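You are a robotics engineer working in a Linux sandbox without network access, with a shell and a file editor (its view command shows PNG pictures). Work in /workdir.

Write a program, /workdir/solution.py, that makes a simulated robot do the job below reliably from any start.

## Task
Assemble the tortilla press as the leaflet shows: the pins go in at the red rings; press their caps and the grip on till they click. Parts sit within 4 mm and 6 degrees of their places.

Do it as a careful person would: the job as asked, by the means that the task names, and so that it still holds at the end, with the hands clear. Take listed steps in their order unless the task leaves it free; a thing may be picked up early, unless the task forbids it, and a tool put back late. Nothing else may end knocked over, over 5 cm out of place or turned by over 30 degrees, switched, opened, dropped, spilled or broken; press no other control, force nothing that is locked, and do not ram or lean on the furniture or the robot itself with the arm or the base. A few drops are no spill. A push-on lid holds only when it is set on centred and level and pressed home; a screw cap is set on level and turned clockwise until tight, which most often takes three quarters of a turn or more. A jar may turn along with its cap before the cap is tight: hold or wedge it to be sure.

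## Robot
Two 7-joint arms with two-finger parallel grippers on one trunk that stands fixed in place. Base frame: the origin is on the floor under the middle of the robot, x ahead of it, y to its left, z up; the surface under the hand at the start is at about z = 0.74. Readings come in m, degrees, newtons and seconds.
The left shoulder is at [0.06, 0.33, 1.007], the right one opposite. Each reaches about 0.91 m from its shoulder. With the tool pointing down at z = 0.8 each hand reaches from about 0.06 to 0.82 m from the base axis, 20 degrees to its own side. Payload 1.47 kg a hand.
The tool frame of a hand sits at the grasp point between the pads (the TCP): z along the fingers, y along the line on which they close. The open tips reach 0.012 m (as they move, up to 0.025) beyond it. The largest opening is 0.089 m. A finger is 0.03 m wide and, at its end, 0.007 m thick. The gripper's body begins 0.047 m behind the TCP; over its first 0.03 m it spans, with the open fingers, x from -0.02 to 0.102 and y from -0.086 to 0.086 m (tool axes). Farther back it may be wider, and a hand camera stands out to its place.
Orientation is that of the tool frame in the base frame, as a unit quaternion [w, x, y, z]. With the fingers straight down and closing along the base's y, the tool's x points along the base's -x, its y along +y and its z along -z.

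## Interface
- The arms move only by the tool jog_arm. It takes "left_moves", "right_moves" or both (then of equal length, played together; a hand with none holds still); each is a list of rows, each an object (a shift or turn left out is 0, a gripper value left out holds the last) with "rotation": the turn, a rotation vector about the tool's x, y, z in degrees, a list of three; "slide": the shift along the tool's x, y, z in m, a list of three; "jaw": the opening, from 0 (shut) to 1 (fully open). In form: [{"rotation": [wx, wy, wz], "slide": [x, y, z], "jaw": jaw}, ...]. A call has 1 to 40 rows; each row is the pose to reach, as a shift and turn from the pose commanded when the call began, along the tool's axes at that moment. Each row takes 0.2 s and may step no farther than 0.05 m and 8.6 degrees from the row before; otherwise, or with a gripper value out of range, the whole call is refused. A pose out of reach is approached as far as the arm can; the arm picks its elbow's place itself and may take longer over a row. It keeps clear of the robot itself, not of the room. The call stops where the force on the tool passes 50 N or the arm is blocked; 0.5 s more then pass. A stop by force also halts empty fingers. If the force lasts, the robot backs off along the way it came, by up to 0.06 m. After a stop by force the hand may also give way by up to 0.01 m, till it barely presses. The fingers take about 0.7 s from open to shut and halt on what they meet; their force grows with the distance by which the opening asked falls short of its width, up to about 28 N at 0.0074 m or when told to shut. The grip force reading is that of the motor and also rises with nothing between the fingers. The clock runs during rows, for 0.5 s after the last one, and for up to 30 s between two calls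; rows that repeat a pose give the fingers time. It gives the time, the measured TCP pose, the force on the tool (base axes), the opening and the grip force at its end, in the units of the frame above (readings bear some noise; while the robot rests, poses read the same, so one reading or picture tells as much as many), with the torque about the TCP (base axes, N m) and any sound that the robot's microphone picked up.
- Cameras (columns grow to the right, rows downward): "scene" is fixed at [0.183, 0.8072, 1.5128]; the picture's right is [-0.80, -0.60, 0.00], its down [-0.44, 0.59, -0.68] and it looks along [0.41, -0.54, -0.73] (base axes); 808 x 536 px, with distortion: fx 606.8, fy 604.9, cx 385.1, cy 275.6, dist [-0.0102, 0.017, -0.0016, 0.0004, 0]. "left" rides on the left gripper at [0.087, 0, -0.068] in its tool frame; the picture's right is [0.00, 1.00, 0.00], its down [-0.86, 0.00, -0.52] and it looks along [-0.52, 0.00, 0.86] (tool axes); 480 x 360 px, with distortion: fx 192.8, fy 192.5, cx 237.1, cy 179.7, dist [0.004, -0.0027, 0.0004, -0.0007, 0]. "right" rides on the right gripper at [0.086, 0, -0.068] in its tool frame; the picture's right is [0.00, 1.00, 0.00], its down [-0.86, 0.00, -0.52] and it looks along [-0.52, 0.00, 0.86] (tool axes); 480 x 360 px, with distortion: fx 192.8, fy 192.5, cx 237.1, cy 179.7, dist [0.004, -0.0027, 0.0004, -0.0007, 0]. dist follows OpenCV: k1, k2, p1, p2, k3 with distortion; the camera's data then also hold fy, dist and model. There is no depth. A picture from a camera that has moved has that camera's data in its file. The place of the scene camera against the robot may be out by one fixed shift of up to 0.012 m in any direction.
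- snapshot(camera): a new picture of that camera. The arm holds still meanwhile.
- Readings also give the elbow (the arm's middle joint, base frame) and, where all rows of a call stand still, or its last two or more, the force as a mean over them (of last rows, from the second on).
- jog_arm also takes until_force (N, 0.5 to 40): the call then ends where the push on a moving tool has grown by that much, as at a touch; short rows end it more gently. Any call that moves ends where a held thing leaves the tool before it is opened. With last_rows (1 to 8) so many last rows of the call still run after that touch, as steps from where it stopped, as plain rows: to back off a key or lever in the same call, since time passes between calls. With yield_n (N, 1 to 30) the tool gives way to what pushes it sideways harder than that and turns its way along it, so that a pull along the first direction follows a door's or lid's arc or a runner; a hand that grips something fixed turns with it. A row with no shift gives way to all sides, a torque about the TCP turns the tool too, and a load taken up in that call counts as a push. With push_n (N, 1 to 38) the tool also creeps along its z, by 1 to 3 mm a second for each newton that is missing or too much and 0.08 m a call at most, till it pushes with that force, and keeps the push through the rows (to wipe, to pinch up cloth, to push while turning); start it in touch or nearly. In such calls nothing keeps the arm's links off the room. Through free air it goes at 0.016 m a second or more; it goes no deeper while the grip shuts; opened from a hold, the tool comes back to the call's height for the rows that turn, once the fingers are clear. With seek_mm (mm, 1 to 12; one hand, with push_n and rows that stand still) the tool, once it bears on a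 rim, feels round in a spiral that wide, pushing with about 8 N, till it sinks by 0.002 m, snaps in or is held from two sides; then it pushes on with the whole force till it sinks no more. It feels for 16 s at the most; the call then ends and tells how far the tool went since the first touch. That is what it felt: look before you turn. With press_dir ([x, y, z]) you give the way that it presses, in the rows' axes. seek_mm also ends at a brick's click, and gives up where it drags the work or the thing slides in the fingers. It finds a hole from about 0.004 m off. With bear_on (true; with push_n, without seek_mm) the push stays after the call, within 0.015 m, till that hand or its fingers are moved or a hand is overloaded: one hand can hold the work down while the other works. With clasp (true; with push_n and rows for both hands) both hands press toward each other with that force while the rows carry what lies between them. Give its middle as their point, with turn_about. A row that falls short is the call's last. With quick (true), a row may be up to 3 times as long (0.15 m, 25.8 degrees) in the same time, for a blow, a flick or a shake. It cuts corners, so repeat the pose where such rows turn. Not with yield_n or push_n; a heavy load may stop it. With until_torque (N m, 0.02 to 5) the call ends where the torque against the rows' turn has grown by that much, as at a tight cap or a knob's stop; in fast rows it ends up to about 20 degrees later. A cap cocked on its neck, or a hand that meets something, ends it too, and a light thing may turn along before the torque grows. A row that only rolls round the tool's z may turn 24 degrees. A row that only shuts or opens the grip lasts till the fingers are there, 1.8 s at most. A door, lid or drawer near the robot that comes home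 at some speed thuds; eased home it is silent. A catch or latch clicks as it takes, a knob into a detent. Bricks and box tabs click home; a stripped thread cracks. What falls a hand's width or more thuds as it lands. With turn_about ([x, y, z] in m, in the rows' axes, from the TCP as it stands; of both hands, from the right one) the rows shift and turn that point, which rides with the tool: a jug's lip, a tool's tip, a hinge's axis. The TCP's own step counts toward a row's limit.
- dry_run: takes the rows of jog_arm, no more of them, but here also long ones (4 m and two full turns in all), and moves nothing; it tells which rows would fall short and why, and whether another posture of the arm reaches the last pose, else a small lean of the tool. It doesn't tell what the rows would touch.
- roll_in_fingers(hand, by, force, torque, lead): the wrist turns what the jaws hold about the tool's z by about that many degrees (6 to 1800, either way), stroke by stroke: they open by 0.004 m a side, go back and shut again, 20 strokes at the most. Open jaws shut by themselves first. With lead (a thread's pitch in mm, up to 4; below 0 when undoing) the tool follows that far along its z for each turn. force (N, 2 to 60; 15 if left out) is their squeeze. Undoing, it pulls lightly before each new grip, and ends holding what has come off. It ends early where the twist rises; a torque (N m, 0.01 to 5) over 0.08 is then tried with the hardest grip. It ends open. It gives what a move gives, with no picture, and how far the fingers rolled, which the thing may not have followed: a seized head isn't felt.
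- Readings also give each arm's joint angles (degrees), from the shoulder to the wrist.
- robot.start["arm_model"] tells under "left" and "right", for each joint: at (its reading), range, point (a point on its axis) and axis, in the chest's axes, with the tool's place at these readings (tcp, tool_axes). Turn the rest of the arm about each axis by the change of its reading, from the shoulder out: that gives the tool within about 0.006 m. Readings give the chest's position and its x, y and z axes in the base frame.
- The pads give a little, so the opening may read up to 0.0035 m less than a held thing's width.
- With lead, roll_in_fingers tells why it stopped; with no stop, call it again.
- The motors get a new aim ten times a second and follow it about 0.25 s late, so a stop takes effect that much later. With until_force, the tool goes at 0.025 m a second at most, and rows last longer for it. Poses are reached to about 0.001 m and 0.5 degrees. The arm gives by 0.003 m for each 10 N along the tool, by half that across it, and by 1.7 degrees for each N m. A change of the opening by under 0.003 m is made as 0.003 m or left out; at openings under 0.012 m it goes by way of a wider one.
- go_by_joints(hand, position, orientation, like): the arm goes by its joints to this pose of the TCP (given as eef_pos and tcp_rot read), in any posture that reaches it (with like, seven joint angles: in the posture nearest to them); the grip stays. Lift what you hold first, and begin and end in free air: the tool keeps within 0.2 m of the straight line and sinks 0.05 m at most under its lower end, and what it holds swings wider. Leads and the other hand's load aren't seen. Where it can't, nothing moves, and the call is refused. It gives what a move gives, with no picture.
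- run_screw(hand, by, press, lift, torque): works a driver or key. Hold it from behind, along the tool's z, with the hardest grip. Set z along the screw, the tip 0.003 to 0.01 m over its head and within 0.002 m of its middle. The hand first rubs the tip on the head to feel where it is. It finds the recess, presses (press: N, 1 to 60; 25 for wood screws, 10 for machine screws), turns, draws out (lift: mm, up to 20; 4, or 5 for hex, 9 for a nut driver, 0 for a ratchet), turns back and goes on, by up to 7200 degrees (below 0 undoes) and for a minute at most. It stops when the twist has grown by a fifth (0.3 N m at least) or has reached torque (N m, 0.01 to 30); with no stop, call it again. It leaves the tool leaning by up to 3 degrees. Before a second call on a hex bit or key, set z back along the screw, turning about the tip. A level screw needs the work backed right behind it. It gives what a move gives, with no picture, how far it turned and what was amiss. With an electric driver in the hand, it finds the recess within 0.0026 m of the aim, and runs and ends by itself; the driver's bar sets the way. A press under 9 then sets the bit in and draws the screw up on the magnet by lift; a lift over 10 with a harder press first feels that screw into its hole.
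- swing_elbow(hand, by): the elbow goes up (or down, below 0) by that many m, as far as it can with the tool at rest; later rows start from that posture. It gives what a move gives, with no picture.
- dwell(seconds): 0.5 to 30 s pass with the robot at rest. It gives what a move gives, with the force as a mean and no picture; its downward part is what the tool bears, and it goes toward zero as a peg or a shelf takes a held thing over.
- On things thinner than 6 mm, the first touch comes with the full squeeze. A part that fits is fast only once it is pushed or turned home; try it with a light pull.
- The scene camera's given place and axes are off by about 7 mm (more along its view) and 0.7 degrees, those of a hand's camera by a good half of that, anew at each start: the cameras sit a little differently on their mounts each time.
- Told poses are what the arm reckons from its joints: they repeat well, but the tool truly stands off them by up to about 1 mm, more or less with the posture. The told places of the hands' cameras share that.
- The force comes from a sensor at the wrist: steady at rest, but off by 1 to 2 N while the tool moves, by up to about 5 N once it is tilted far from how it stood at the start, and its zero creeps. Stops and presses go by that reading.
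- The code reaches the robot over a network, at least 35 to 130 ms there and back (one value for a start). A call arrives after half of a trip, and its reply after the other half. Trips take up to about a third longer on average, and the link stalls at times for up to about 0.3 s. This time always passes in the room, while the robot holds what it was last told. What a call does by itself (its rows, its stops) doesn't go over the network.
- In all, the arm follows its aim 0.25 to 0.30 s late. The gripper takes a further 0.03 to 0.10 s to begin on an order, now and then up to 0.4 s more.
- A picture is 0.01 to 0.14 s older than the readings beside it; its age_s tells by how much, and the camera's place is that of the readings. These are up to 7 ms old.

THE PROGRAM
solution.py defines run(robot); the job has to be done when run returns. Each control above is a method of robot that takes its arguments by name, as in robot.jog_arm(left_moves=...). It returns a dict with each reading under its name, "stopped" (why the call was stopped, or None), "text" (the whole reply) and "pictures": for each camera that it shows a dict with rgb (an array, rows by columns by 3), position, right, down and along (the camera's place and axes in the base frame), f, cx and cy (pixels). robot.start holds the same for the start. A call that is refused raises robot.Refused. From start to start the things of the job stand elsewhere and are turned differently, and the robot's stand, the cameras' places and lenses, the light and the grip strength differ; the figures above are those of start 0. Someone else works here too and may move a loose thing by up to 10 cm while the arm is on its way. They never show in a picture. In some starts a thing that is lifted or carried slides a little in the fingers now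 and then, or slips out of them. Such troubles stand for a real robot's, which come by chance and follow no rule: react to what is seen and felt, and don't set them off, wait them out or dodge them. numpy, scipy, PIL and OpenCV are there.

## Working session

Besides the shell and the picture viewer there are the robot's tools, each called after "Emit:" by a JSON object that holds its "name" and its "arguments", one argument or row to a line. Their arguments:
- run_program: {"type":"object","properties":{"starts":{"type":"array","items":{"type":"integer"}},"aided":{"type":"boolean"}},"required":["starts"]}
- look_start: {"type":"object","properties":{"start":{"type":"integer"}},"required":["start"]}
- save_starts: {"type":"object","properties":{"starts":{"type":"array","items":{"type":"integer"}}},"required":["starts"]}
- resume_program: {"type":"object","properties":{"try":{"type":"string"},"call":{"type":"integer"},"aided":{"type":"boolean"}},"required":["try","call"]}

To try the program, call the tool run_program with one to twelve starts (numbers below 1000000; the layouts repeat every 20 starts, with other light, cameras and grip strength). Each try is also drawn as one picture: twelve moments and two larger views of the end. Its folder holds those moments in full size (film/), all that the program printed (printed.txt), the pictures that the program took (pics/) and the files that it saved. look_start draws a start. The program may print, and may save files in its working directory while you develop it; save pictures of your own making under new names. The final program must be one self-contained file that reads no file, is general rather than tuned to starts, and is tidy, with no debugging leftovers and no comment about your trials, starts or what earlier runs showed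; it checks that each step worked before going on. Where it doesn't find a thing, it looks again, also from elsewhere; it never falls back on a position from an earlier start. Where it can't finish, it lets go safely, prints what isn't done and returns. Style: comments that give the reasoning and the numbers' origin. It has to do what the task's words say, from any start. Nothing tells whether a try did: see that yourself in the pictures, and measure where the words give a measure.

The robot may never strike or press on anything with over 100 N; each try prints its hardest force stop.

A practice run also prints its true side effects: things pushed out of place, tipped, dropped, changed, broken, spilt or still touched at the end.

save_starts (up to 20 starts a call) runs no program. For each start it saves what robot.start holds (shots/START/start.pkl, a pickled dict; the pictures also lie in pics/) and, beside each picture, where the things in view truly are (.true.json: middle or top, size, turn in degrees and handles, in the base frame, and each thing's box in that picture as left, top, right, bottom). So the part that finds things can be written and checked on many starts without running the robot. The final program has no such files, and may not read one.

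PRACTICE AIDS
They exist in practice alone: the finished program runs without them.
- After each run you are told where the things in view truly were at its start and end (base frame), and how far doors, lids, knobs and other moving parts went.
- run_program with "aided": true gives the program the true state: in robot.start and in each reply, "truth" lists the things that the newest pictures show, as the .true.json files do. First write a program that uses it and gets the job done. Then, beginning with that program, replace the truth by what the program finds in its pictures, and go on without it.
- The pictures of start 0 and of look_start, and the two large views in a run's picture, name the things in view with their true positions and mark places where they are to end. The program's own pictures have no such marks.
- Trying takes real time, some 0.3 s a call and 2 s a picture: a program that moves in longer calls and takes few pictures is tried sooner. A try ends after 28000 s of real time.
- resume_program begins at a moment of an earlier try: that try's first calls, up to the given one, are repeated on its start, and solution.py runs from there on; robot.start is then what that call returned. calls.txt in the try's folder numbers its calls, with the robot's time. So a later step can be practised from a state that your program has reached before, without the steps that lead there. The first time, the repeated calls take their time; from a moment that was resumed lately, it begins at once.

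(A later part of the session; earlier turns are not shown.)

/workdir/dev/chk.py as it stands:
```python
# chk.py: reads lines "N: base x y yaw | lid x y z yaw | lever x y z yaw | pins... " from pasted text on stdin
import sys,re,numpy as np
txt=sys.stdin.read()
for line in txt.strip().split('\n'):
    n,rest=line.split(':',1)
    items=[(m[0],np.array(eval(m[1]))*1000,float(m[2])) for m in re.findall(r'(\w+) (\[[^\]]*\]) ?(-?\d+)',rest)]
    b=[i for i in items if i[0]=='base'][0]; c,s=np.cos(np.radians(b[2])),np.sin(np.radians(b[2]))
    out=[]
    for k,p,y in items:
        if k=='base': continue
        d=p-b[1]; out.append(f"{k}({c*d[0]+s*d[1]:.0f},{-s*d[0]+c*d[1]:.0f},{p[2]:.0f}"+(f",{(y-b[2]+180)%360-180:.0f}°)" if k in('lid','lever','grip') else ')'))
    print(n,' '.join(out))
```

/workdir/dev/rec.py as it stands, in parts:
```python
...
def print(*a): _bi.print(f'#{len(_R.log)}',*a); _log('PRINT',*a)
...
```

```bash
cd /workdir && cat tmp/chk.py; ls runs | tail -20; grep -h SAG runs/038_*/log.txt | head -40
```

```text
import numpy as np
D={
104:("0.557 0.159 -87",[("lid",.577,.16,.793,-86),("lever",.533,.157,.831,-87),("pin",.672,.164,.794),("pin",.44,.15,.83),("grip",.651,.163,.831,-87),("cap",.437,.204,.83),("cap",.669,.218,.794)]),
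105:("0.592 0.292 -85",[("lid",.61,.294,.793,-85),("lever",.568,.292,.831,-85),("pin",.476,.281,.83),("grip",.686,.301,.831,-85),("cap",.702,.354,.794),("cap",.471,.336,.83)]),
106:("0.639 0.147 -87",[("lid",.659,.149,.793,-86),("lever",.617,.146,.831,-86),("pin",.755,.152,.794),("pin",.524,.138,.83),("grip",.736,.153,.831,-86),("cap",.52,.192,.83),("cap",.751,.206,.794)]),
107:("0.611 0.204 -91",[("lid",.631,.205,.793,-91),("lever",.588,.202,.831,-91),("pin",.494,.204,.83),("grip",.706,.2,.831,-91),("cap",.495,.258,.83),("cap",.727,.255,.794)]),
108:("0.521 0.131 -179",[("lid",.521,.11,.793,-179),("lever",.52,.153,.831,-179),("pin",.521,.015,.794),("pin",.516,.247,.83),("grip",.522,.034,.831,-179),("cap",.57,.248,.83),("cap",.576,.016,.794)]),
109:("0.6 0.154 -86",[("lid",.62,.156,.793,-86),("lever",.578,.153,.831,-86),("pin",.716,.161,.794),("pin",.484,.144,.83),("grip",.697,.161,.831,-86),("cap",.481,.199,.83),("cap",.712,.215,.794)]),
110:("0.611 0.139 -91",[("lid",.631,.14,.793,-91),("lever",.588,.14,.831,-91),("pin",.727,.136,.794),("pin",.493,.14,.83),("grip",.706,.138,.831,-91),("cap",.728,.19,.794),("cap",.494,.195,.83)]),
111:("0.606 0.169 -83",[("lid",.625,.173,.793,-83),("lever",.583,.167,.831,-82),("pin",.489,.153,.83),("pin",.721,.183,.794),("grip",.7,.183,.831,-82),("cap",.482,.207,.83),("cap",.714,.237,.794)]),
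112:("0.595 0.098 -91",[("lid",.614,.098,.793,-91),("lever",.57,.099,.831,-91),("pin",.71,.096,.794),("pin",.477,.098,.83),("grip",.688,.097,.831,-91),("cap",.477,.153,.83),("cap",.71,.15,.794)]),
113:("0.631 0.174 -104",[("lid",.65,.169,.793,-103),("lever",.609,.179,.831,-103),("pin",.744,.145,.794),("pin",.518,.199,.83),("grip",.724,.151,.831,-103),("cap",.53,.252,.83),("cap",.757,.198,.794)]),
114:("0.616 0.178 84",[("lid",.596,.181,.793,84),("lever",.638,.177,.831,84),("pin",.5,.192,.794),("pin",.731,.17,.83),("grip",.519,.189,.831,84),("cap",.495,.138,.794)]),
115:("0.616 0.177 -77",[("lid",.635,.183,.793,-76),("lever",.594,.172,.831,-77),("pin",.503,.148,.83),("pin",.728,.202,.794),("grip",.71,.198,.831,-77),("cap",.716,.256,.794),("cap",.491,.201,.83)]),
}
for s,(b,ps) in D.items():
    x,y,a=map(float,b.split()); c,sn=np.cos(np.radians(a)),np.sin(np.radians(a))
    out=[]
    for p in ps:
        dx,dy=p[1]-x,p[2]-y
        out.append(f"{p[0]}({1e3*(c*dx+sn*dy):.1f},{1e3*(-sn*dx+c*dy):.1f},{1e3*p[3]:.0f})")
    print(s,' '.join(out))
034_start108
034_start109
034_start110
034_start111
034_start112
034_start113
034_start114
034_start115
035_start109
036_start109
037_start101
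037_start108
037_start109
037_start113
037_start114
037_start115
038_start108
038_start109
038_start113
038_start114
   SAG lid [-1.8, 5.4, 62.1]
   SAG lid [-2.1, 5.6, 61.8]
   SAG lever [-0.0, 0.0, 54.6]
   SAG lid [-0.5, 6.9, 62.1]
   SAG lid [-0.5, 6.3, 62.2]
```

Emit:
{"name": "run_program", "arguments": {
  "starts": [116,117,118,119,120,121,122,123,124,125,126,127]
}}

```text
start 116: the program ran to its end; ended at 842 s after 368 calls; force stops 0; side effects: none; picture: runs/039_start116/film.png
truly, at the start (base frame, m): press base middle [0.601, 0.182, 0.796], turned -93.0 degrees; press lid middle [0.527, 0.45, 0.763], turned -11.0 degrees; press lever middle [0.637, -0.016, 0.754], turned -87.0 degrees; hinge pin middle [0.431, -0.151, 0.76], turned -67.0 degrees; hinge pin middle [0.48, -0.129, 0.76], turned -67.0 degrees; lever grip middle [0.747, -0.085, 0.752], turned -114.0 degrees; end cap middle [0.61, -0.092, 0.751], turned 28.0 degrees; end cap middle [0.549, -0.188, 0.751], turned 3.0 degrees; pin rest middle [0.453, -0.135, 0.75], turned -67.0 degrees
truly, at the end (base frame, m): press base middle [0.604, 0.184, 0.796], turned -91.0 degrees; press lid middle [0.623, 0.185, 0.793], turned -91.0 degrees; press lever middle [0.582, 0.185, 0.831], turned -91.0 degrees; hinge pin middle [0.487, 0.185, 0.83], turned -177.0 degrees; lever grip middle [0.7, 0.182, 0.831], turned -91.0 degrees; end cap middle [0.489, 0.239, 0.83], turned 178.0 degrees; end cap middle [0.721, 0.234, 0.794], turned 178.0 degrees; brass wing nut middle [0.435, 0.735, 0.75], turned -90.0 degrees; drip pan middle [0.575, 0.655, 0.752], turned 0.0 degrees; pressure knob middle [0.56, 0.745, 0.779], turned -90.0 degrees; brass wing nut middle [0.495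, 0.735, 0.75], turned -90.0 degrees; lower bearing middle [0.435, 0.81, 0.753], turned -90.0 degrees; parts board middle [0.56, 0.805, 0.758], turned -90.0 degrees; upper bearing middle [0.497, 0.81, 0.775], turned -90.0 degrees; coil spring middle [0.56, 0.815, 0.761], turned -90.0 degrees; crank handle middle [0.675, 0.751, 0.752], turned 148.0 degrees
The press is assembled.

start 117: the program ran to its end; ended at 1033 s after 453 calls; force stops 0; side effects: none; picture: runs/039_start117/film.png
truly, at the start (base frame, m): press base middle [0.659, 0.172, 0.796], turned -86.0 degrees; press lid middle [0.604, 0.44, 0.763], turned -132.0 degrees; press lever middle [0.635, 0.016, 0.754], turned -87.0 degrees; hinge pin middle [0.527, -0.109, 0.76], turned -112.0 degrees; hinge pin middle [0.577, -0.129, 0.76], turned -112.0 degrees; lever grip middle [0.818, -0.035, 0.752], turned -86.0 degrees; end cap middle [0.662, -0.054, 0.751], turned 10.0 degrees; end cap middle [0.669, -0.166, 0.751], turned 34.0 degrees; pin rest middle [0.553, -0.115, 0.75], turned -112.0 degrees
truly, at the end (base frame, m): press base middle [0.644, 0.158, 0.796], turned -88.0 degrees; press lid middle [0.664, 0.158, 0.793], turned -88.0 degrees; press lever middle [0.621, 0.156, 0.831], turned -88.0 degrees; hinge pin middle [0.528, 0.15, 0.83], turned -89.0 degrees; hinge pin middle [0.759, 0.161, 0.794], turned -178.0 degrees; lever grip middle [0.74, 0.16, 0.831], turned -88.0 degrees; end cap middle [0.526, 0.205, 0.83], turned 3.0 degrees; end cap middle [0.757, 0.215, 0.794], turned -178.0 degrees; brass wing nut middle [0.485, 0.735, 0.75], turned -90.0 degrees; brass wing nut middle [0.545, 0.735, 0.75], turned -90.0 degrees; drip pan middle [0.625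, 0.655, 0.752], turned 0.0 degrees; pressure knob middle [0.61, 0.745, 0.779], turned -90.0 degrees; lower bearing middle [0.485, 0.81, 0.753], turned -90.0 degrees; upper bearing middle [0.547, 0.81, 0.775], turned -90.0 degrees; parts board middle [0.61, 0.805, 0.758], turned -90.0 degrees; coil spring middle [0.61, 0.815, 0.761], turned -90.0 degrees
The press is assembled.

start 118: the program ran to its end; ended at 921 s after 386 calls; force stops 0; side effects: none; picture: runs/039_start118/film.png
truly, at the start (base frame, m): press base middle [0.631, 0.155, 0.796], turned -94.0 degrees; press lid middle [0.618, 0.438, 0.763], turned -1.0 degrees; press lever middle [0.634, -0.012, 0.754], turned -97.0 degrees; hinge pin middle [0.519, -0.131, 0.76], turned -115.0 degrees; hinge pin middle [0.568, -0.154, 0.76], turned -115.0 degrees; lever grip middle [0.829, 0.045, 0.752], turned -64.0 degrees; end cap middle [0.639, -0.129, 0.751], turned -25.0 degrees; end cap middle [0.663, -0.182, 0.751], turned 13.0 degrees; pin rest middle [0.546, -0.138, 0.75], turned -115.0 degrees
truly, at the end (base frame, m): press base middle [0.632, 0.156, 0.796], turned -95.0 degrees; press lid middle [0.652, 0.155, 0.793], turned -95.0 degrees; press lever middle [0.607, 0.158, 0.831], turned -95.0 degrees; hinge pin middle [0.514, 0.163, 0.83], turned -96.0 degrees; lever grip middle [0.725, 0.148, 0.831], turned -95.0 degrees; end cap middle [0.518, 0.218, 0.83], turned 175.0 degrees; end cap middle [0.751, 0.199, 0.794], turned 175.0 degrees; brass wing nut middle [0.485, 0.735, 0.75], turned -90.0 degrees; brass wing nut middle [0.545, 0.735, 0.75], turned -90.0 degrees; drip pan middle [0.625, 0.655, 0.752], turned 0.0 degrees; pressure knob middle [0.61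, 0.745, 0.779], turned -90.0 degrees; lower bearing middle [0.485, 0.81, 0.753], turned -90.0 degrees; upper bearing middle [0.547, 0.81, 0.775], turned -90.0 degrees; parts board middle [0.61, 0.805, 0.758], turned -90.0 degrees; lower bearing middle [0.485, 0.88, 0.753], turned -90.0 degrees
The press is assembled.

start 119: the program ran to its end; ended at 943 s after 401 calls; force stops 0; side effects: none; picture: runs/039_start119/film.png
truly, at the start (base frame, m): press base middle [0.66, 0.096, 0.796], turned -91.0 degrees; press lid middle [0.606, 0.394, 0.763], turned -59.0 degrees; press lever middle [0.649, -0.045, 0.754], turned -92.0 degrees; hinge pin middle [0.533, -0.151, 0.76], turned -84.0 degrees; hinge pin middle [0.586, -0.145, 0.76], turned -84.0 degrees; lever grip middle [0.673, -0.139, 0.752], turned -77.0 degrees; end cap middle [0.621, -0.251, 0.751], turned 42.0 degrees; end cap middle [0.571, -0.238, 0.751], turned 26.0 degrees; pin rest middle [0.559, -0.143, 0.75], turned -84.0 degrees
truly, at the end (base frame, m): press base middle [0.661, 0.096, 0.796], turned -91.0 degrees; press lid middle [0.681, 0.097, 0.793], turned -91.0 degrees; press lever middle [0.639, 0.096, 0.831], turned -91.0 degrees; hinge pin middle [0.545, 0.096, 0.83], turned -153.0 degrees; hinge pin middle [0.777, 0.092, 0.794], turned 178.0 degrees; lever grip middle [0.757, 0.093, 0.831], turned -91.0 degrees; end cap middle [0.546, 0.151, 0.83], turned 178.0 degrees; end cap middle [0.778, 0.146, 0.794], turned 178.0 degrees; brass wing nut middle [0.545, 0.685, 0.75], turned -90.0 degrees; pressure knob middle [0.61, 0.695, 0.779], turned -90.0 degrees; drip pan middle [0.625, 0.605, 0.752], turned 0.0 degrees; parts board middle [0.61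, 0.755, 0.758], turned -90.0 degrees; crank handle middle [0.725, 0.701, 0.752], turned 148.0 degrees
lever: the lever has moved
The press is assembled.

start 120: the program ran to its end; ended at 785 s after 343 calls; force stops 0; side effects: none; picture: runs/039_start120/film.png
truly, at the start (base frame, m): press base middle [0.634, 0.201, 0.796], turned -89.0 degrees; press lid middle [0.585, 0.478, 0.763], turned -24.0 degrees; press lever middle [0.732, 0.071, 0.754], turned -90.0 degrees; hinge pin middle [0.436, -0.091, 0.76], turned -94.0 degrees; hinge pin middle [0.49, -0.095, 0.76], turned -94.0 degrees; lever grip middle [0.673, 0.001, 0.752], turned -65.0 degrees; end cap middle [0.556, -0.019, 0.751], turned 39.0 degrees; end cap middle [0.538, -0.118, 0.751], turned -14.0 degrees; pin rest middle [0.463, -0.088, 0.75], turned -94.0 degrees
truly, at the end (base frame, m): press base middle [0.601, 0.2, 0.796], turned -87.0 degrees; press lid middle [0.621, 0.202, 0.793], turned -87.0 degrees; press lever middle [0.579, 0.2, 0.831], turned -87.0 degrees; hinge pin middle [0.485, 0.192, 0.83], turned -88.0 degrees; lever grip middle [0.697, 0.207, 0.831], turned -87.0 degrees; end cap middle [0.714, 0.259, 0.794], turned -178.0 degrees; end cap middle [0.482, 0.246, 0.83], turned -177.0 degrees; drip pan middle [0.575, 0.705, 0.752], turned 0.0 degrees; brass wing nut middle [0.435, 0.785, 0.75], turned -90.0 degrees; pressure knob middle [0.56, 0.795, 0.779], turned -90.0 degrees; brass wing nut middle [0.495, 0.785, 0.75], turned -90.0 degrees; parts board middle [0.56, 0.855, 0.758], turned -90.0 degrees; lower bearing middle [0.435, 0.86, 0.753], turned -90.0 degrees; upper bearing middle [0.497, 0.86, 0.775], turned -90.0 degrees
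The press is assembled.

start 121: the program ran to its end; ended at 940 s after 396 calls; force stops 0; side effects: none; picture: runs/039_start121/film.png
truly, at the start (base frame, m): press base middle [0.558, 0.111, 0.796], turned 83.0 degrees; press lid middle [0.643, 0.384, 0.763], turned -18.0 degrees; press lever middle [0.584, -0.052, 0.754], turned -89.0 degrees; hinge pin middle [0.467, -0.182, 0.76], turned -108.0 degrees; hinge pin middle [0.518, -0.199, 0.76], turned -108.0 degrees; lever grip middle [0.73, -0.128, 0.752], turned -93.0 degrees; end cap middle [0.657, -0.133, 0.751], turned 40.0 degrees; end cap middle [0.606, -0.226, 0.751], turned 29.0 degrees; pin rest middle [0.494, -0.186, 0.75], turned -108.0 degrees
truly, at the end (base frame, m): press base middle [0.559, 0.109, 0.796], turned 82.0 degrees; press lid middle [0.539, 0.112, 0.793], turned 82.0 degrees; press lever middle [0.581, 0.106, 0.831], turned 81.0 degrees; hinge pin middle [0.444, 0.127, 0.794], turned 81.0 degrees; hinge pin middle [0.674, 0.094, 0.83], turned 7.0 degrees; lever grip middle [0.463, 0.123, 0.831], turned 81.0 degrees; end cap middle [0.666, 0.04, 0.83], turned 172.0 degrees; end cap middle [0.436, 0.073, 0.794], turned -8.0 degrees; drip pan middle [0.575, 0.605, 0.752], turned 0.0 degrees; pin rest middle [0.494, -0.186, 0.75], turned -108.0 degrees
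lid's pin: the left hand met something on its way
The press is assembled.

start 122: the program ran to its end; ended at 848 s after 364 calls; force stops 0; side effects: none; picture: runs/039_start122/film.png
truly, at the start (base frame, m): press base middle [0.601, 0.153, 0.796], turned -96.0 degrees; press lid middle [0.65, 0.418, 0.763], turned 61.0 degrees; press lever middle [0.658, 0.005, 0.754], turned -90.0 degrees; hinge pin middle [0.507, -0.082, 0.76], turned -103.0 degrees; hinge pin middle [0.56, -0.094, 0.76], turned -103.0 degrees; lever grip middle [0.64, -0.1, 0.752], turned -63.0 degrees; end cap middle [0.703, -0.077, 0.751], turned 8.0 degrees; end cap middle [0.844, -0.135, 0.751], turned 21.0 degrees; pin rest middle [0.535, -0.083, 0.75], turned -103.0 degrees
truly, at the end (base frame, m): press base middle [0.601, 0.153, 0.796], turned -96.0 degrees; press lid middle [0.621, 0.152, 0.793], turned -96.0 degrees; press lever middle [0.58, 0.156, 0.831], turned -97.0 degrees; hinge pin middle [0.486, 0.164, 0.83], turned -6.0 degrees; lever grip middle [0.697, 0.142, 0.831], turned -97.0 degrees; end cap middle [0.492, 0.218, 0.83], turned -6.0 degrees; end cap middle [0.722, 0.193, 0.794], turned 174.0 degrees; brass wing nut middle [0.485, 0.735, 0.75], turned -90.0 degrees; brass wing nut middle [0.545, 0.735, 0.75], turned -90.0 degrees; drip pan middle [0.625, 0.655, 0.752], turned 0.0 degrees; pressure knob middle [0.61, 0.745, 0.779], turned -90.0 degrees; lower bearing middle [0.485, 0.81, 0.753], turned -90.0 degrees; upper bearing middle [0.547, 0.81, 0.775], turned -90.0 degrees; parts board middle [0.61, 0.805, 0.758], turned -90.0 degrees; lower bearing middle [0.485, 0.88, 0.753], turned -90.0 degrees
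The press is assembled.

start 123: the program ran to its end; ended at 850 s after 378 calls; force stops 0; side effects: none; picture: runs/039_start123/film.png
truly, at the start (base frame, m): press base middle [0.584, 0.074, 0.796], turned -91.0 degrees; press lid middle [0.586, 0.352, 0.763], turned -112.0 degrees; press lever middle [0.674, -0.118, 0.754], turned -94.0 degrees; hinge pin middle [0.475, -0.19, 0.76], turned -87.0 degrees; hinge pin middle [0.529, -0.188, 0.76], turned -87.0 degrees; lever grip middle [0.597, -0.058, 0.752], turned -82.0 degrees; end cap middle [0.704, -0.269, 0.751], turned 0.0 degrees; end cap middle [0.731, -0.208, 0.751], turned 40.0 degrees; pin rest middle [0.502, -0.184, 0.75], turned -87.0 degrees
truly, at the end (base frame, m): press base middle [0.584, 0.074, 0.796], turned -91.0 degrees; press lid middle [0.604, 0.075, 0.793], turned -91.0 degrees; press lever middle [0.559, 0.076, 0.831], turned -91.0 degrees; hinge pin middle [0.466, 0.075, 0.83], turned -92.0 degrees; lever grip middle [0.678, 0.074, 0.831], turned -91.0 degrees; end cap middle [0.701, 0.125, 0.794], turned 179.0 degrees; end cap middle [0.467, 0.13, 0.83], turned 0.0 degrees; brass wing nut middle [0.435, 0.635, 0.75], turned -90.0 degrees; pressure knob middle [0.56, 0.645, 0.779], turned -90.0 degrees; brass wing nut middle [0.495, 0.635, 0.75], turned -90.0 degrees; drip pan middle [0.575, 0.555, 0.752], turned 0.0 degrees; lower bearing middle [0.435, 0.71, 0.753], turned -90.0 degrees; upper bearing middle [0.497, 0.71, 0.775], turned -90.0 degrees; parts board middle [0.56, 0.705, 0.758], turned -90.0 degrees; lower bearing middle [0.435, 0.78, 0.753], turned -90.0 degrees; upper bearing middle [0.497, 0.78, 0.775], turned -90.0 degrees
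lid: the lid slipped out of the fingers
The press is assembled.

start 124: the program ran to its end; ended at 797 s after 347 calls; force stops 0; side effects: none; picture: runs/039_start124/film.png
truly, at the start (base frame, m): press base middle [0.557, 0.158, 0.796], turned -86.0 degrees; press lid middle [0.584, 0.439, 0.763], turned -55.0 degrees; press lever middle [0.668, 0.005, 0.754], turned -94.0 degrees; hinge pin middle [0.454, -0.125, 0.76], turned -81.0 degrees; hinge pin middle [0.508, -0.116, 0.76], turned -81.0 degrees; lever grip middle [0.69, -0.084, 0.752], turned -110.0 degrees; end cap middle [0.604, -0.09, 0.751], turned 14.0 degrees; end cap middle [0.662, -0.193, 0.751], turned -16.0 degrees; pin rest middle [0.48, -0.116, 0.75], turned -81.0 degrees
truly, at the end (base frame, m): press base middle [0.558, 0.158, 0.796], turned -86.0 degrees; press lid middle [0.578, 0.16, 0.793], turned -86.0 degrees; press lever middle [0.536, 0.158, 0.831], turned -86.0 degrees; hinge pin middle [0.673, 0.165, 0.794], turned -87.0 degrees; hinge pin middle [0.442, 0.149, 0.83], turned -87.0 degrees; lever grip middle [0.654, 0.166, 0.831], turned -86.0 degrees; end cap middle [0.439, 0.203, 0.83], turned -178.0 degrees; end cap middle [0.67, 0.219, 0.794], turned -177.0 degrees; drip pan middle [0.575, 0.655, 0.752], turned 0.0 degrees; pressure knob middle [0.56, 0.745, 0.779], turned -90.0 degrees; parts board middle [0.56, 0.805, 0.758], turned -90.0 degrees; crank handle middle [0.675, 0.751, 0.752], turned 148.0 degrees
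The press is assembled.

start 125: the program ran to its end; ended at 892 s after 374 calls; force stops 0; side effects: none; picture: runs/039_start125/film.png
truly, at the start (base frame, m): press base middle [0.608, 0.303, 0.796], turned -80.0 degrees; press lid middle [0.574, 0.57, 0.763], turned 1.0 degrees; press lever middle [0.749, 0.113, 0.754], turned -94.0 degrees; hinge pin middle [0.498, 0.012, 0.76], turned -95.0 degrees; hinge pin middle [0.552, 0.008, 0.76], turned -95.0 degrees; lever grip middle [0.803, 0.012, 0.752], turned -114.0 degrees; end cap middle [0.645, 0.006, 0.751], turned 42.0 degrees; end cap middle [0.662, -0.075, 0.751], turned 3.0 degrees; pin rest middle [0.525, 0.015, 0.75], turned -95.0 degrees
truly, at the end (base frame, m): press base middle [0.591, 0.287, 0.796], turned -88.0 degrees; press lid middle [0.61, 0.289, 0.793], turned -88.0 degrees; press lever middle [0.568, 0.287, 0.831], turned -88.0 degrees; hinge pin middle [0.474, 0.281, 0.83], turned -89.0 degrees; lever grip middle [0.686, 0.291, 0.831], turned -88.0 degrees; end cap middle [0.705, 0.344, 0.794], turned -178.0 degrees; end cap middle [0.473, 0.336, 0.83], turned 9.0 degrees; drip pan middle [0.625, 0.755, 0.752], turned 0.0 degrees; brass wing nut middle [0.485, 0.835, 0.75], turned -90.0 degrees; brass wing nut middle [0.545, 0.835, 0.75], turned -90.0 degrees; pressure knob middle [0.61, 0.845, 0.779], turned -90.0 degrees
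lid: the lid has moved
The press is assembled.

start 126: the program ran to its end; ended at 964 s after 410 calls; force stops 0; side effects: none; picture: runs/039_start126/film.png
truly, at the start (base frame, m): press base middle [0.639, 0.146, 0.796], turned -86.0 degrees; press lid middle [0.626, 0.448, 0.763], turned 146.0 degrees; press lever middle [0.625, -0.001, 0.754], turned -86.0 degrees; hinge pin middle [0.528, -0.168, 0.76], turned -104.0 degrees; hinge pin middle [0.58, -0.181, 0.76], turned -104.0 degrees; lever grip middle [0.766, -0.111, 0.752], turned -84.0 degrees; end cap middle [0.583, -0.093, 0.751], turned 28.0 degrees; end cap middle [0.726, -0.171, 0.751], turned 13.0 degrees; pin rest middle [0.556, -0.17, 0.75], turned -104.0 degrees
truly, at the end (base frame, m): press base middle [0.646, 0.146, 0.796], turned -84.0 degrees; press lid middle [0.666, 0.149, 0.793], turned -84.0 degrees; press lever middle [0.623, 0.144, 0.831], turned -84.0 degrees; hinge pin middle [0.53, 0.132, 0.83], turned -85.0 degrees; lever grip middle [0.741, 0.157, 0.831], turned -84.0 degrees; end cap middle [0.524, 0.187, 0.83], turned -179.0 degrees; end cap middle [0.755, 0.211, 0.794], turned -174.0 degrees; brass wing nut middle [0.485, 0.735, 0.75], turned -90.0 degrees; brass wing nut middle [0.545, 0.735, 0.75], turned -90.0 degrees; drip pan middle [0.625, 0.655, 0.752], turned 0.0 degrees; pressure knob middle [0.61, 0.745, 0.779], turned -90.0 degrees; lower bearing middle [0.485, 0.81, 0.753], turned -90.0 degrees; upper bearing middle [0.547, 0.81, 0.775], turned -90.0 degrees; parts board middle [0.61, 0.805, 0.758], turned -90.0 degrees; coil spring middle [0.61, 0.815, 0.761], turned -90.0 degrees; lower bearing middle [0.485, 0.88,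 0.753], turned -90.0 degrees
The press is assembled.

start 127: the program ran to its end; ended at 1059 s after 455 calls; force stops 0; side effects: none; picture: runs/039_start127/film.png
truly, at the start (base frame, m): press base middle [0.606, 0.204, 0.796], turned -94.0 degrees; press lid middle [0.627, 0.501, 0.763], turned -19.0 degrees; press lever middle [0.717, 0.041, 0.754], turned -80.0 degrees; hinge pin middle [0.479, -0.1, 0.76], turned -74.0 degrees; hinge pin middle [0.531, -0.086, 0.76], turned -74.0 degrees; lever grip middle [0.771, -0.044, 0.752], turned -87.0 degrees; end cap middle [0.606, -0.142, 0.751], turned -17.0 degrees; end cap middle [0.704, -0.145, 0.751], turned 9.0 degrees; pin rest middle [0.503, -0.088, 0.75], turned -74.0 degrees
truly, at the end (base frame, m): press base middle [0.61, 0.203, 0.796], turned -91.0 degrees; press lid middle [0.629, 0.204, 0.793], turned -91.0 degrees; press lever middle [0.587, 0.204, 0.831], turned -91.0 degrees; hinge pin middle [0.725, 0.199, 0.794], turned 179.0 degrees; hinge pin middle [0.493, 0.204, 0.83], turned -92.0 degrees; lever grip middle [0.706, 0.202, 0.831], turned -91.0 degrees; end cap middle [0.726, 0.254, 0.794], turned 179.0 degrees; end cap middle [0.494, 0.259, 0.83], turned 179.0 degrees; brass wing nut middle [0.485, 0.785, 0.75], turned -90.0 degrees; drip pan middle [0.625, 0.705, 0.752], turned 0.0 degrees; brass wing nut middle [0.545, 0.785, 0.75], turned -90.0 degrees; pressure knob middle [0.61, 0.795, 0.779], turned -90.0 degrees; lower bearing middle [0.485, 0.86, 0.753], turned -90.0 degrees; parts board middle [0.61, 0.855, 0.758], turned -90.0 degrees; upper bearing middle [0.547, 0.86, 0.775], turned -90.0 degrees
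The press is assembled.
```

```bash
cd /workdir && cp solution.py bak/solution_final_039.py && cat > tmp/chk2.py <<'E'
import numpy as np
D={
116:("0.604 0.184 -91",[("lid",.623,.185,.793),("lever",.582,.185,.831),("pin",.487,.185,.83),("grip",.7,.182,.831),("cap",.489,.239,.83),("cap",.721,.234,.794)]),
117:("0.644 0.158 -88",[("lid",.664,.158,.793),("lever",.621,.156,.831),("pin",.528,.15,.83),("pin",.759,.161,.794),("grip",.74,.16,.831),("cap",.526,.205,.83),("cap",.757,.215,.794)]),
118:("0.632 0.156 -95",[("lid",.652,.155,.793),("lever",.607,.158,.831),("pin",.514,.163,.83),("grip",.725,.148,.831),("cap",.518,.218,.83),("cap",.751,.199,.794)]),
119:("0.661 0.096 -91",[("lid",.681,.097,.793),("lever",.639,.096,.831),("pin",.545,.096,.83),("pin",.777,.092,.794),("grip",.757,.093,.831),("cap",.546,.151,.83),("cap",.778,.146,.794)]),
120:("0.601 0.2 -87",[("lid",.621,.202,.793),("lever",.579,.2,.831),("pin",.485,.192,.83),("grip",.697,.207,.831),("cap",.714,.259,.794),("cap",.482,.246,.83)]),
121:("0.559 0.109 82",[("lid",.539,.112,.793),("lever",.581,.106,.831),("pin",.444,.127,.794),("pin",.674,.094,.83),("grip",.463,.123,.831),("cap",.666,.04,.83),("cap",.436,.073,.794)]),
122:("0.601 0.153 -96",[("lid",.621,.152,.793),("lever",.58,.156,.831),("pin",.486,.164,.83),("grip",.697,.142,.831),("cap",.492,.218,.83),("cap",.722,.193,.794)]),
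123:("0.584 0.074 -91",[("lid",.604,.075,.793),("lever",.559,.076,.831),("pin",.466,.075,.83),("grip",.678,.074,.831),("cap",.701,.125,.794),("cap",.467,.13,.83)]),
124:("0.558 0.158 -86",[("lid",.578,.16,.793),("lever",.536,.158,.831),("pin",.673,.165,.794),("pin",.442,.149,.83),("grip",.654,.166,.831),("cap",.439,.203,.83),("cap",.67,.219,.794)]),
125:("0.591 0.287 -88",[("lid",.61,.289,.793),("lever",.568,.287,.831),("pin",.474,.281,.83),("grip",.686,.291,.831),("cap",.705,.344,.794),("cap",.473,.336,.83)]),
126:("0.646 0.146 -84",[("lid",.666,.149,.793),("lever",.623,.144,.831),("pin",.53,.132,.83),("grip",.741,.157,.831),("cap",.524,.187,.83),("cap",.755,.211,.794)]),
127:("0.61 0.203 -91",[("lid",.629,.204,.793),("lever",.587,.204,.831),("pin",.725,.199,.794),("pin",.493,.204,.83),("grip",.706,.202,.831),("cap",.726,.254,.794),("cap",.494,.259,.83)]),
}
for s,(b,ps) in D.items():
    x,y,a=map(float,b.split()); c,sn=np.cos(np.radians(a)),np.sin(np.radians(a))
    out=[]
    for p in ps:
        dx,dy=p[1]-x,p[2]-y
        out.append(f"{p[0]}({1e3*(c*dx+sn*dy):.1f},{1e3*(-sn*dx+c*dy):.1f},{1e3*p[3]:.0f})")
    print(s,' '.join(out))
E
python tmp/chk2.py; ls runs/039_start121; ls runs/039_start121/pics | tail; cat dev/show.py
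```

```text
116 lid(-1.3,19.0,793) lever(-0.6,-22.0,831) pin(1.0,-117.0,830) grip(0.3,96.0,831) cap(-53.0,-115.9,830) cap(-52.0,116.1,794)
117 lid(0.7,20.0,793) lever(1.2,-23.1,831) pin(3.9,-116.2,830) pin(1.0,115.0,794) grip(1.4,96.0,831) cap(-51.1,-116.3,830) cap(-53.0,114.9,794)
118 lid(-0.7,20.0,793) lever(0.2,-25.1,831) pin(3.3,-118.2,830) grip(-0.1,93.3,831) cap(-51.8,-119.0,830) cap(-53.2,114.8,794)
119 lid(-1.3,20.0,793) lever(0.4,-22.0,831) pin(2.0,-116.0,830) pin(2.0,116.1,794) grip(1.3,96.0,831) cap(-53.0,-115.9,830) cap(-52.0,116.1,794)
120 lid(-1.0,20.1,793) lever(-1.2,-22.0,831) pin(1.9,-116.3,830) grip(-2.0,96.2,831) cap(-53.0,115.9,794) cap(-52.2,-116.4,830)
121 lid(0.2,20.2,793) lever(0.1,-22.2,831) pin(1.8,116.4,794) pin(1.2,-116.0,830) grip(0.5,97.0,831) cap(-53.4,-115.6,830) cap(-52.8,116.8,794)
122 lid(-1.1,20.0,793) lever(-0.8,-21.2,831) pin(1.1,-115.5,830) grip(0.9,96.6,831) cap(-53.3,-115.2,830) cap(-52.4,116.2,794)
123 lid(-1.3,20.0,793) lever(-1.6,-25.0,831) pin(1.1,-118.0,830) grip(-1.6,94.0,831) cap(-53.0,116.1,794) cap(-53.9,-118.0,830)
124 lid(-0.6,20.1,793) lever(-1.5,-21.9,831) pin(1.0,115.2,794) pin(0.9,-116.3,830) grip(-1.3,96.3,831) cap(-53.2,-115.6,830) cap(-53.0,116.0,794)
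125 lid(-1.3,19.1,793) lever(-0.8,-23.0,831) pin(1.9,-117.1,830) grip(-0.7,95.1,831) cap(-53.0,115.9,794) cap(-53.1,-116.2,830)
126 lid(-0.9,20.2,793) lever(-0.4,-23.1,831) pin(1.8,-116.8,830) grip(-1.0,95.6,831) cap(-53.5,-117.0,830) cap(-53.3,115.2,794)
127 lid(-1.3,19.0,793) lever(-0.6,-23.0,831) pin(2.0,115.1,794) pin(1.0,-117.0,830) grip(-0.7,96.0,831) cap(-53.0,115.1,794) cap(-54.0,-117.0,830)
calls.txt
film
film.png
pics
printed.txt
solution.py
400_right.json
400_right.png
422_right.json
422_right.png
425_right.json
425_right.png
433_left.json
433_left.png
441_left.json
441_left.png
# show.py run_dir scale cols n[@x0,y0,x1,y1] ... : snapshots by call number, with the fits made on them
import sys; sys.path.insert(0,'dev')
from lib import *
S=load('h'); globals().update({k:v for k,v in vars(S).items() if not k.startswith('__')})
d=sys.argv[1]; sc=float(sys.argv[2]); cols=int(sys.argv[3]); s,log=rec(d); fits=pickle.load(open(d+'/fits.pkl','rb')); w=World(); shapes={p.name:p.shape for p in w.parts+[w.rest]}
ims=[]
for a in sys.argv[4:]:
    raw=a.endswith('r'); a=a.rstrip('r'); n=int(a.split('@')[0]); name,k,r=log[n-1]; c=k['camera']
    last=[x[2] for x in log[:n] if x[0]=='jog_arm'][-1]; cam=Camera(); v=View(r['pictures'][c],cam,last[c+'_width']); th={}
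    v.image=r['pictures'][c]['rgb'].astype(np.float32)
    for m,ns,offs,pn,score,T,g in fits:
        if n in ns and m<=n+0:
            cam.offset=offs[ns.index(n)]
            if pn not in th or score>th[pn][0]-0.08*0: th[pn]=(score,T)
    im=overlay(S,v,[] if raw else [(shapes[p],T) for p,(q,T) in th.items()],sc)
    if '@' in a: x0,y0,x1,y1=(int(float(q)*sc) for q in a.split('@')[1].split(',')); im=im[y0:y1,x0:x1].copy()
    cv2.putText(im,f'{n} '+' '.join(f'{p} {q:.2f}' for p,(q,T) in th.items()),(4,14),0,0.5,(0,255,0),1); ims.append(im)
h=max(i.shape[0] for i in ims); wd=max(i.shape[1] for i in ims)
ims=[np.pad(i,((0,h-i.shape[0]),(0,wd-i.shape[1]),(0,0))) for i in ims]; ims+=[ims[0]*0]*(-len(ims)%cols)
cv2.imwrite('tmp/a.png',np.vstack([np.hstack(ims[k:k+cols]) for k in range(0,len(ims),cols)]))
```

View /workdir/runs/039_start121/film.png

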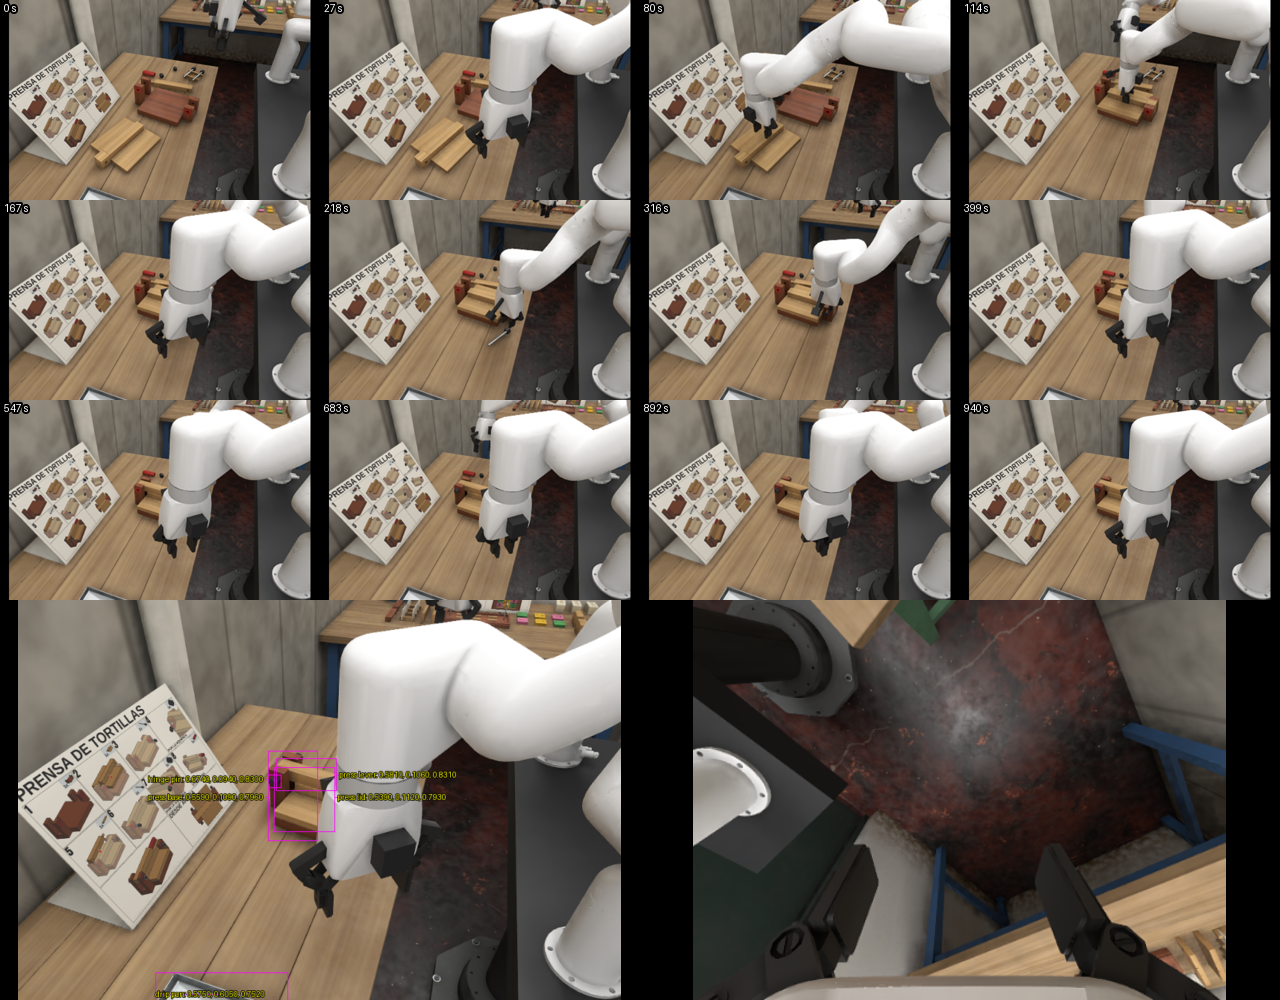

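```bash
cd /workdir && cat runs/039_start121/printed.txt; sed -n 60,150p runs/039_start121/calls.txt | cut -c1-220; ls runs/039_start121/pics | grep png | tr '\n' ' '
```

```text
lid's pin: the left hand met something on its way
The press is assembled.
60 138.7 s go_by_joints
61 138.7 s dry_run
62 142.6 s jog_arm
63 146.3 s jog_arm
64 146.3 s snapshot
65 149.4 s jog_arm
66 150.6 s jog_arm
67 156.7 s jog_arm
68 156.8 s dry_run
69 161.4 s jog_arm
70 166.6 s jog_arm
71 166.7 s snapshot
72 169.1 s jog_arm
73 170.4 s jog_arm
74 173.2 s jog_arm
75 177.8 s jog_arm
76 177.9 s dry_run
77 184.3 s jog_arm
78 185.3 s go_by_joints
79 185.4 s dry_run
80 189.4 s jog_arm
81 193.4 s jog_arm
82 193.5 s snapshot
83 196.5 s jog_arm
84 199.3 s jog_arm
85 204.8 s jog_arm
86 204.9 s dry_run
87 212.0 s jog_arm
88 213.8 s jog_arm
89 218.1 s jog_arm
90 218.2 s snapshot
91 221.3 s jog_arm
92 222.5 s jog_arm
93 228.9 s jog_arm
94 228.9 s dry_run
95 231.2 s jog_arm
96 236.4 s jog_arm
97 236.5 s snapshot
98 239.0 s jog_arm
99 240.2 s jog_arm
100 243.1 s jog_arm
101 247.5 s jog_arm
102 247.6 s dry_run
103 254.6 s jog_arm
104 256.0 s jog_arm
105 260.6 s jog_arm
106 260.6 s snapshot
107 263.7 s jog_arm
108 264.9 s jog_arm
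109 271.3 s jog_arm
110 271.4 s dry_run
111 278.5 s jog_arm
112 280.3 s jog_arm
113 285.0 s jog_arm
114 285.4 s dry_run
115 291.4 s jog_arm
116 291.5 s snapshot
117 291.6 s snapshot
118 295.1 s jog_arm
119 295.1 s snapshot
120 298.2 s jog_arm
121 298.3 s snapshot
122 302.1 s jog_arm
123 302.1 s snapshot
124 305.4 s jog_arm
125 306.6 s jog_arm
126 309.4 s jog_arm
127 310.5 s dry_run
128 316.0 s jog_arm
129 317.2 s jog_arm
130 318.1 s go_by_joints
131 321.0 s jog_arm
132 321.0 s dry_run
133 325.7 s jog_arm
134 327.6 s jog_arm
135 327.7 s snapshot
136 329.7 s jog_arm
137 329.8 s dry_run
138 334.4 s jog_arm
139 335.7 s go_by_joints
140 335.7 s dry_run
141 339.8 s jog_arm
142 344.0 s jog_arm
143 344.1 s snapshot
144 348.6 s jog_arm
145 348.7 s dry_run
146 355.7 s jog_arm
147 357.9 s jog_arm
148 362.4 s jog_arm
149 362.4 s snapshot
150 367.6 s jog_arm
000_left.png 000_right.png 000_scene.png 008_left.png 011_left.png 015_left.png 023_right.png 026_right.png 030_right.png 040_left.png 045_left.png 057_right.png 059_right.png 072_left.png 082_right.png 091_right.png 104_left.png 114_left.png 122_left.png 133_left.png 144_right.png 145_left.png 148_right.png 150_right.png 152_right.png 165_left.png 174_right.png 181_right.png 188_right.png 199_left.png 200_right.png 225_right.png 230_right.png 237_left.png 247_right.png 249_right.png 261_right.png 265_right.png 273_right.png 285_left.png 296_right.png 297_left.png 299_right.png 301_left.png 303_right.png 305_right.png 307_right.png 320_right.png 324_right.png 331_right.png 337_right.png 349_left.png 350_right.png 376_right.png 383_right.png 388_right.png 399_left.png 400_right.png 422_right.png 425_right.png 433_left.png 441_left.png 
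```

```bash
cd /workdir && python - <<'E'
import cv2,glob,numpy as np
ims=[]
for s in range(116,128):
    f=sorted(glob.glob(f'runs/039_start{s}/pics/*.png'))[-1]
    im=cv2.imread(f); cv2.putText(im,f'{s} {f.split("/")[-1]}',(4,16),0,0.55,(0,255,0),2); ims.append(im)
cv2.imwrite('tmp/a.png',np.vstack([np.hstack(ims[k:k+4]) for k in range(0,12,4)]))
E
```

```text
(no output)
```

View /workdir/tmp/a.png

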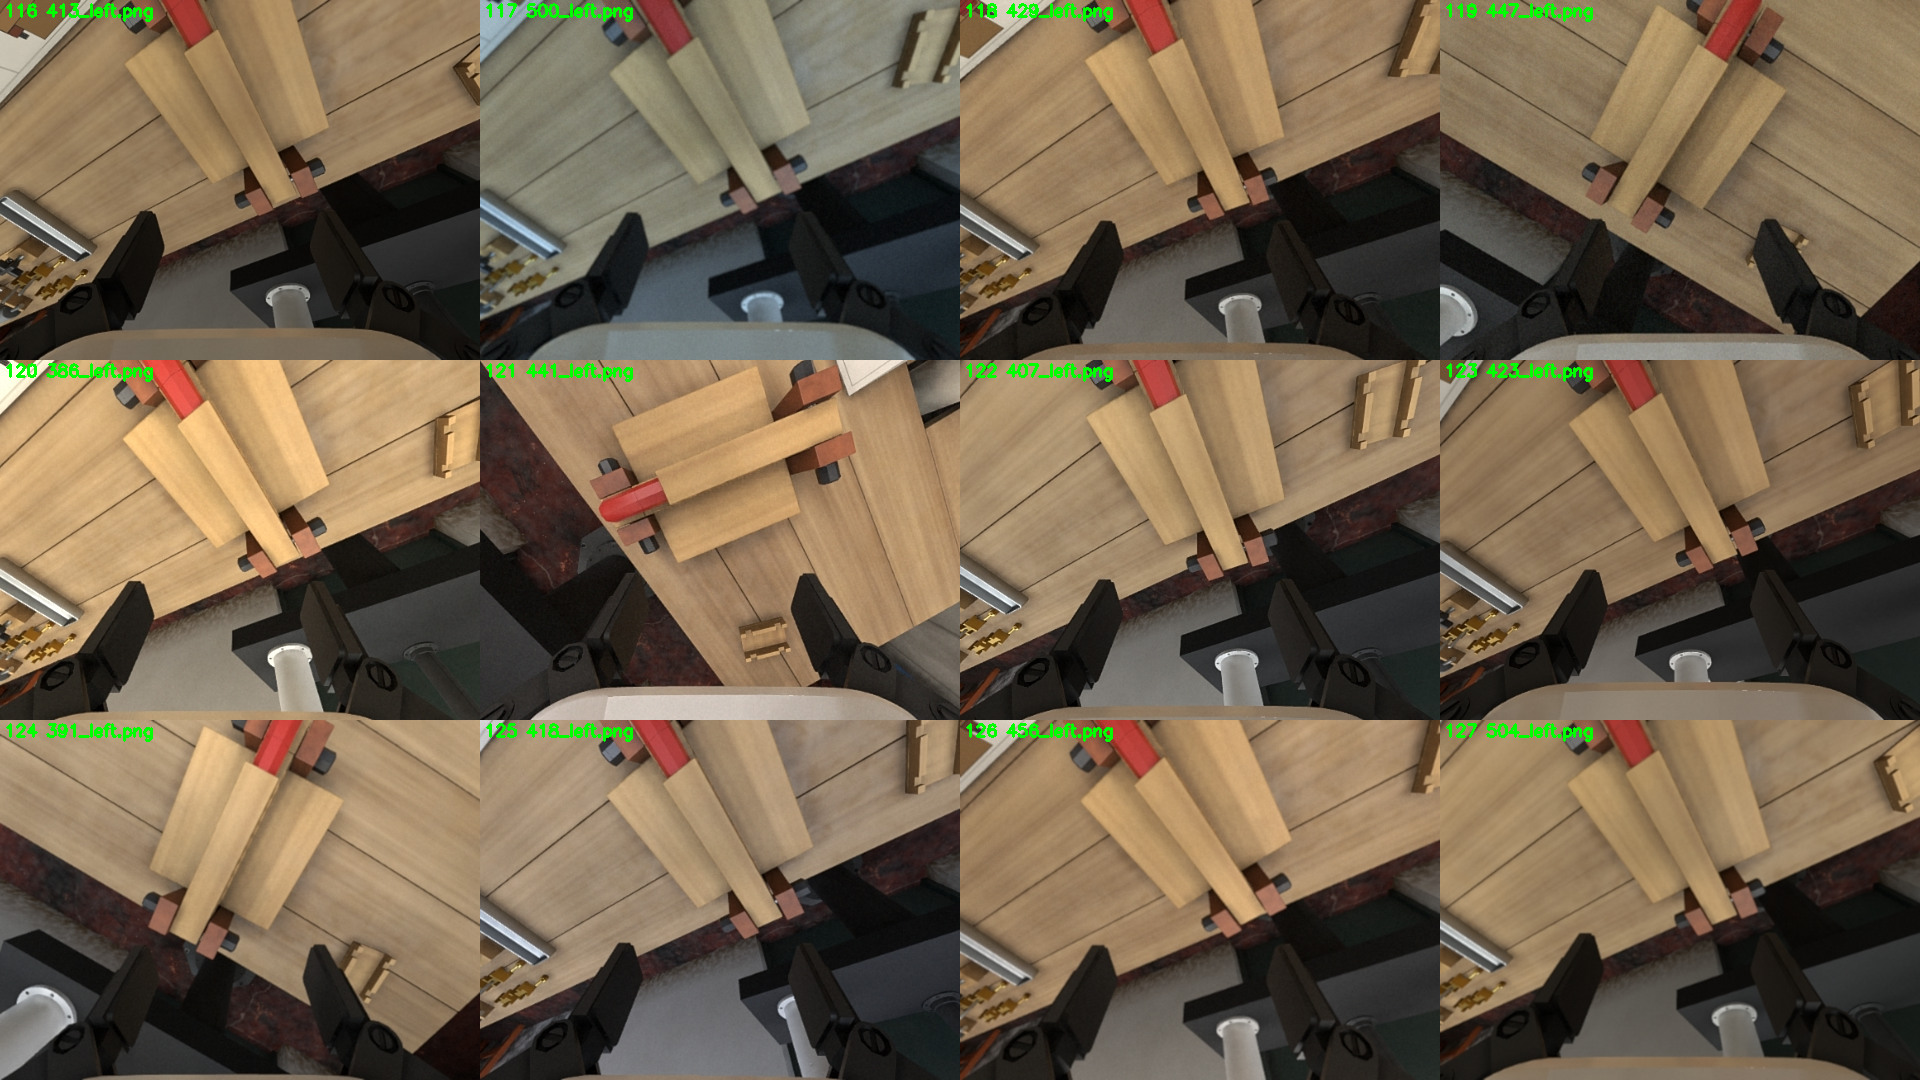

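```bash
cd /workdir && python - <<'E'
import cv2,glob,numpy as np
ims=[]
for n in ['072_left','082_right','091_right','104_left','114_left','122_left','133_left','144_right','145_left','148_right','150_right','152_right']:
    im=cv2.imread(f'runs/039_start121/pics/{n}.png'); cv2.putText(im,n,(4,16),0,0.55,(0,255,0),2); ims.append(im)
cv2.imwrite('tmp/a.png',np.vstack([np.hstack(ims[k:k+4]) for k in range(0,12,4)]))
E
ls runs/039_start121/film; grep -n "met something" -B25 -A10 solution.py | sed -n 1,120p
```

```text
00_0s.png
01_27s.png
02_80s.png
03_114s.png
04_167s.png
05_218s.png
06_316s.png
07_399s.png
08_547s.png
09_683s.png
10_892s.png
11_940s.png
1676-        self.track()
1677-        return view
1678-
1679-    def track(self):
1680-        """Carry the held parts along with the hands, and notice when the jaws have closed on nothing."""
1681-        for hand in SIDE:
1682-            part = self.held(hand)
1683-            if part:
1684-                self.world.put(part, self.arms.tool[hand] @ inv(part.grasp))
1685-                if self.arms.opening[hand] < part.width - 6 * MM:
1686-                    part.hand = None
1687-                    if part is not self.world.base:
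1688-                        part.pose, part.fallen = None, True
1689-                    raise Setback(f"the {part.name} slipped out of the fingers")
1690-
1691-    def feel(self, hand, waypoints, force, opening=None, pace=0.02):
1692-        """Move until the force has grown by so much. Returns whether the move was cut short."""
1693-        stopped = self.arms.follow(hand, waypoints, opening, pace, until_force=force)
1694-        self.track()
1695-        return stopped is not None
1696-
1697-    def creep(self, hand, waypoints, opening=None):
1698-        """Move among the things, where nothing should be touched."""
1699-        if self.feel(hand, waypoints, BUMP, opening):
1700-            self.arms.failed[hand].append(waypoints[-1])
1701:            raise Setback(f"the {hand} hand met something on its way")
1702-
1703-    def clearance(self, hand, tool, opening):
1704-        """The least gap that the hand and its load would have at a pose."""
1705-        part = self.held(hand)
1706-        obstacles = self.world.obstacles(part) + [self.body(OTHER[hand])]
1707-        least = gap(hand_shape(opening), tool, obstacles)
1708-        return min(least, gap(part.shape, tool @ inv(part.grasp), obstacles)) if part else least
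1709-
1710-    def aloft(self, hand, tool):
1711-        """A pose raised until the hand and its load are at the cruising height."""
```

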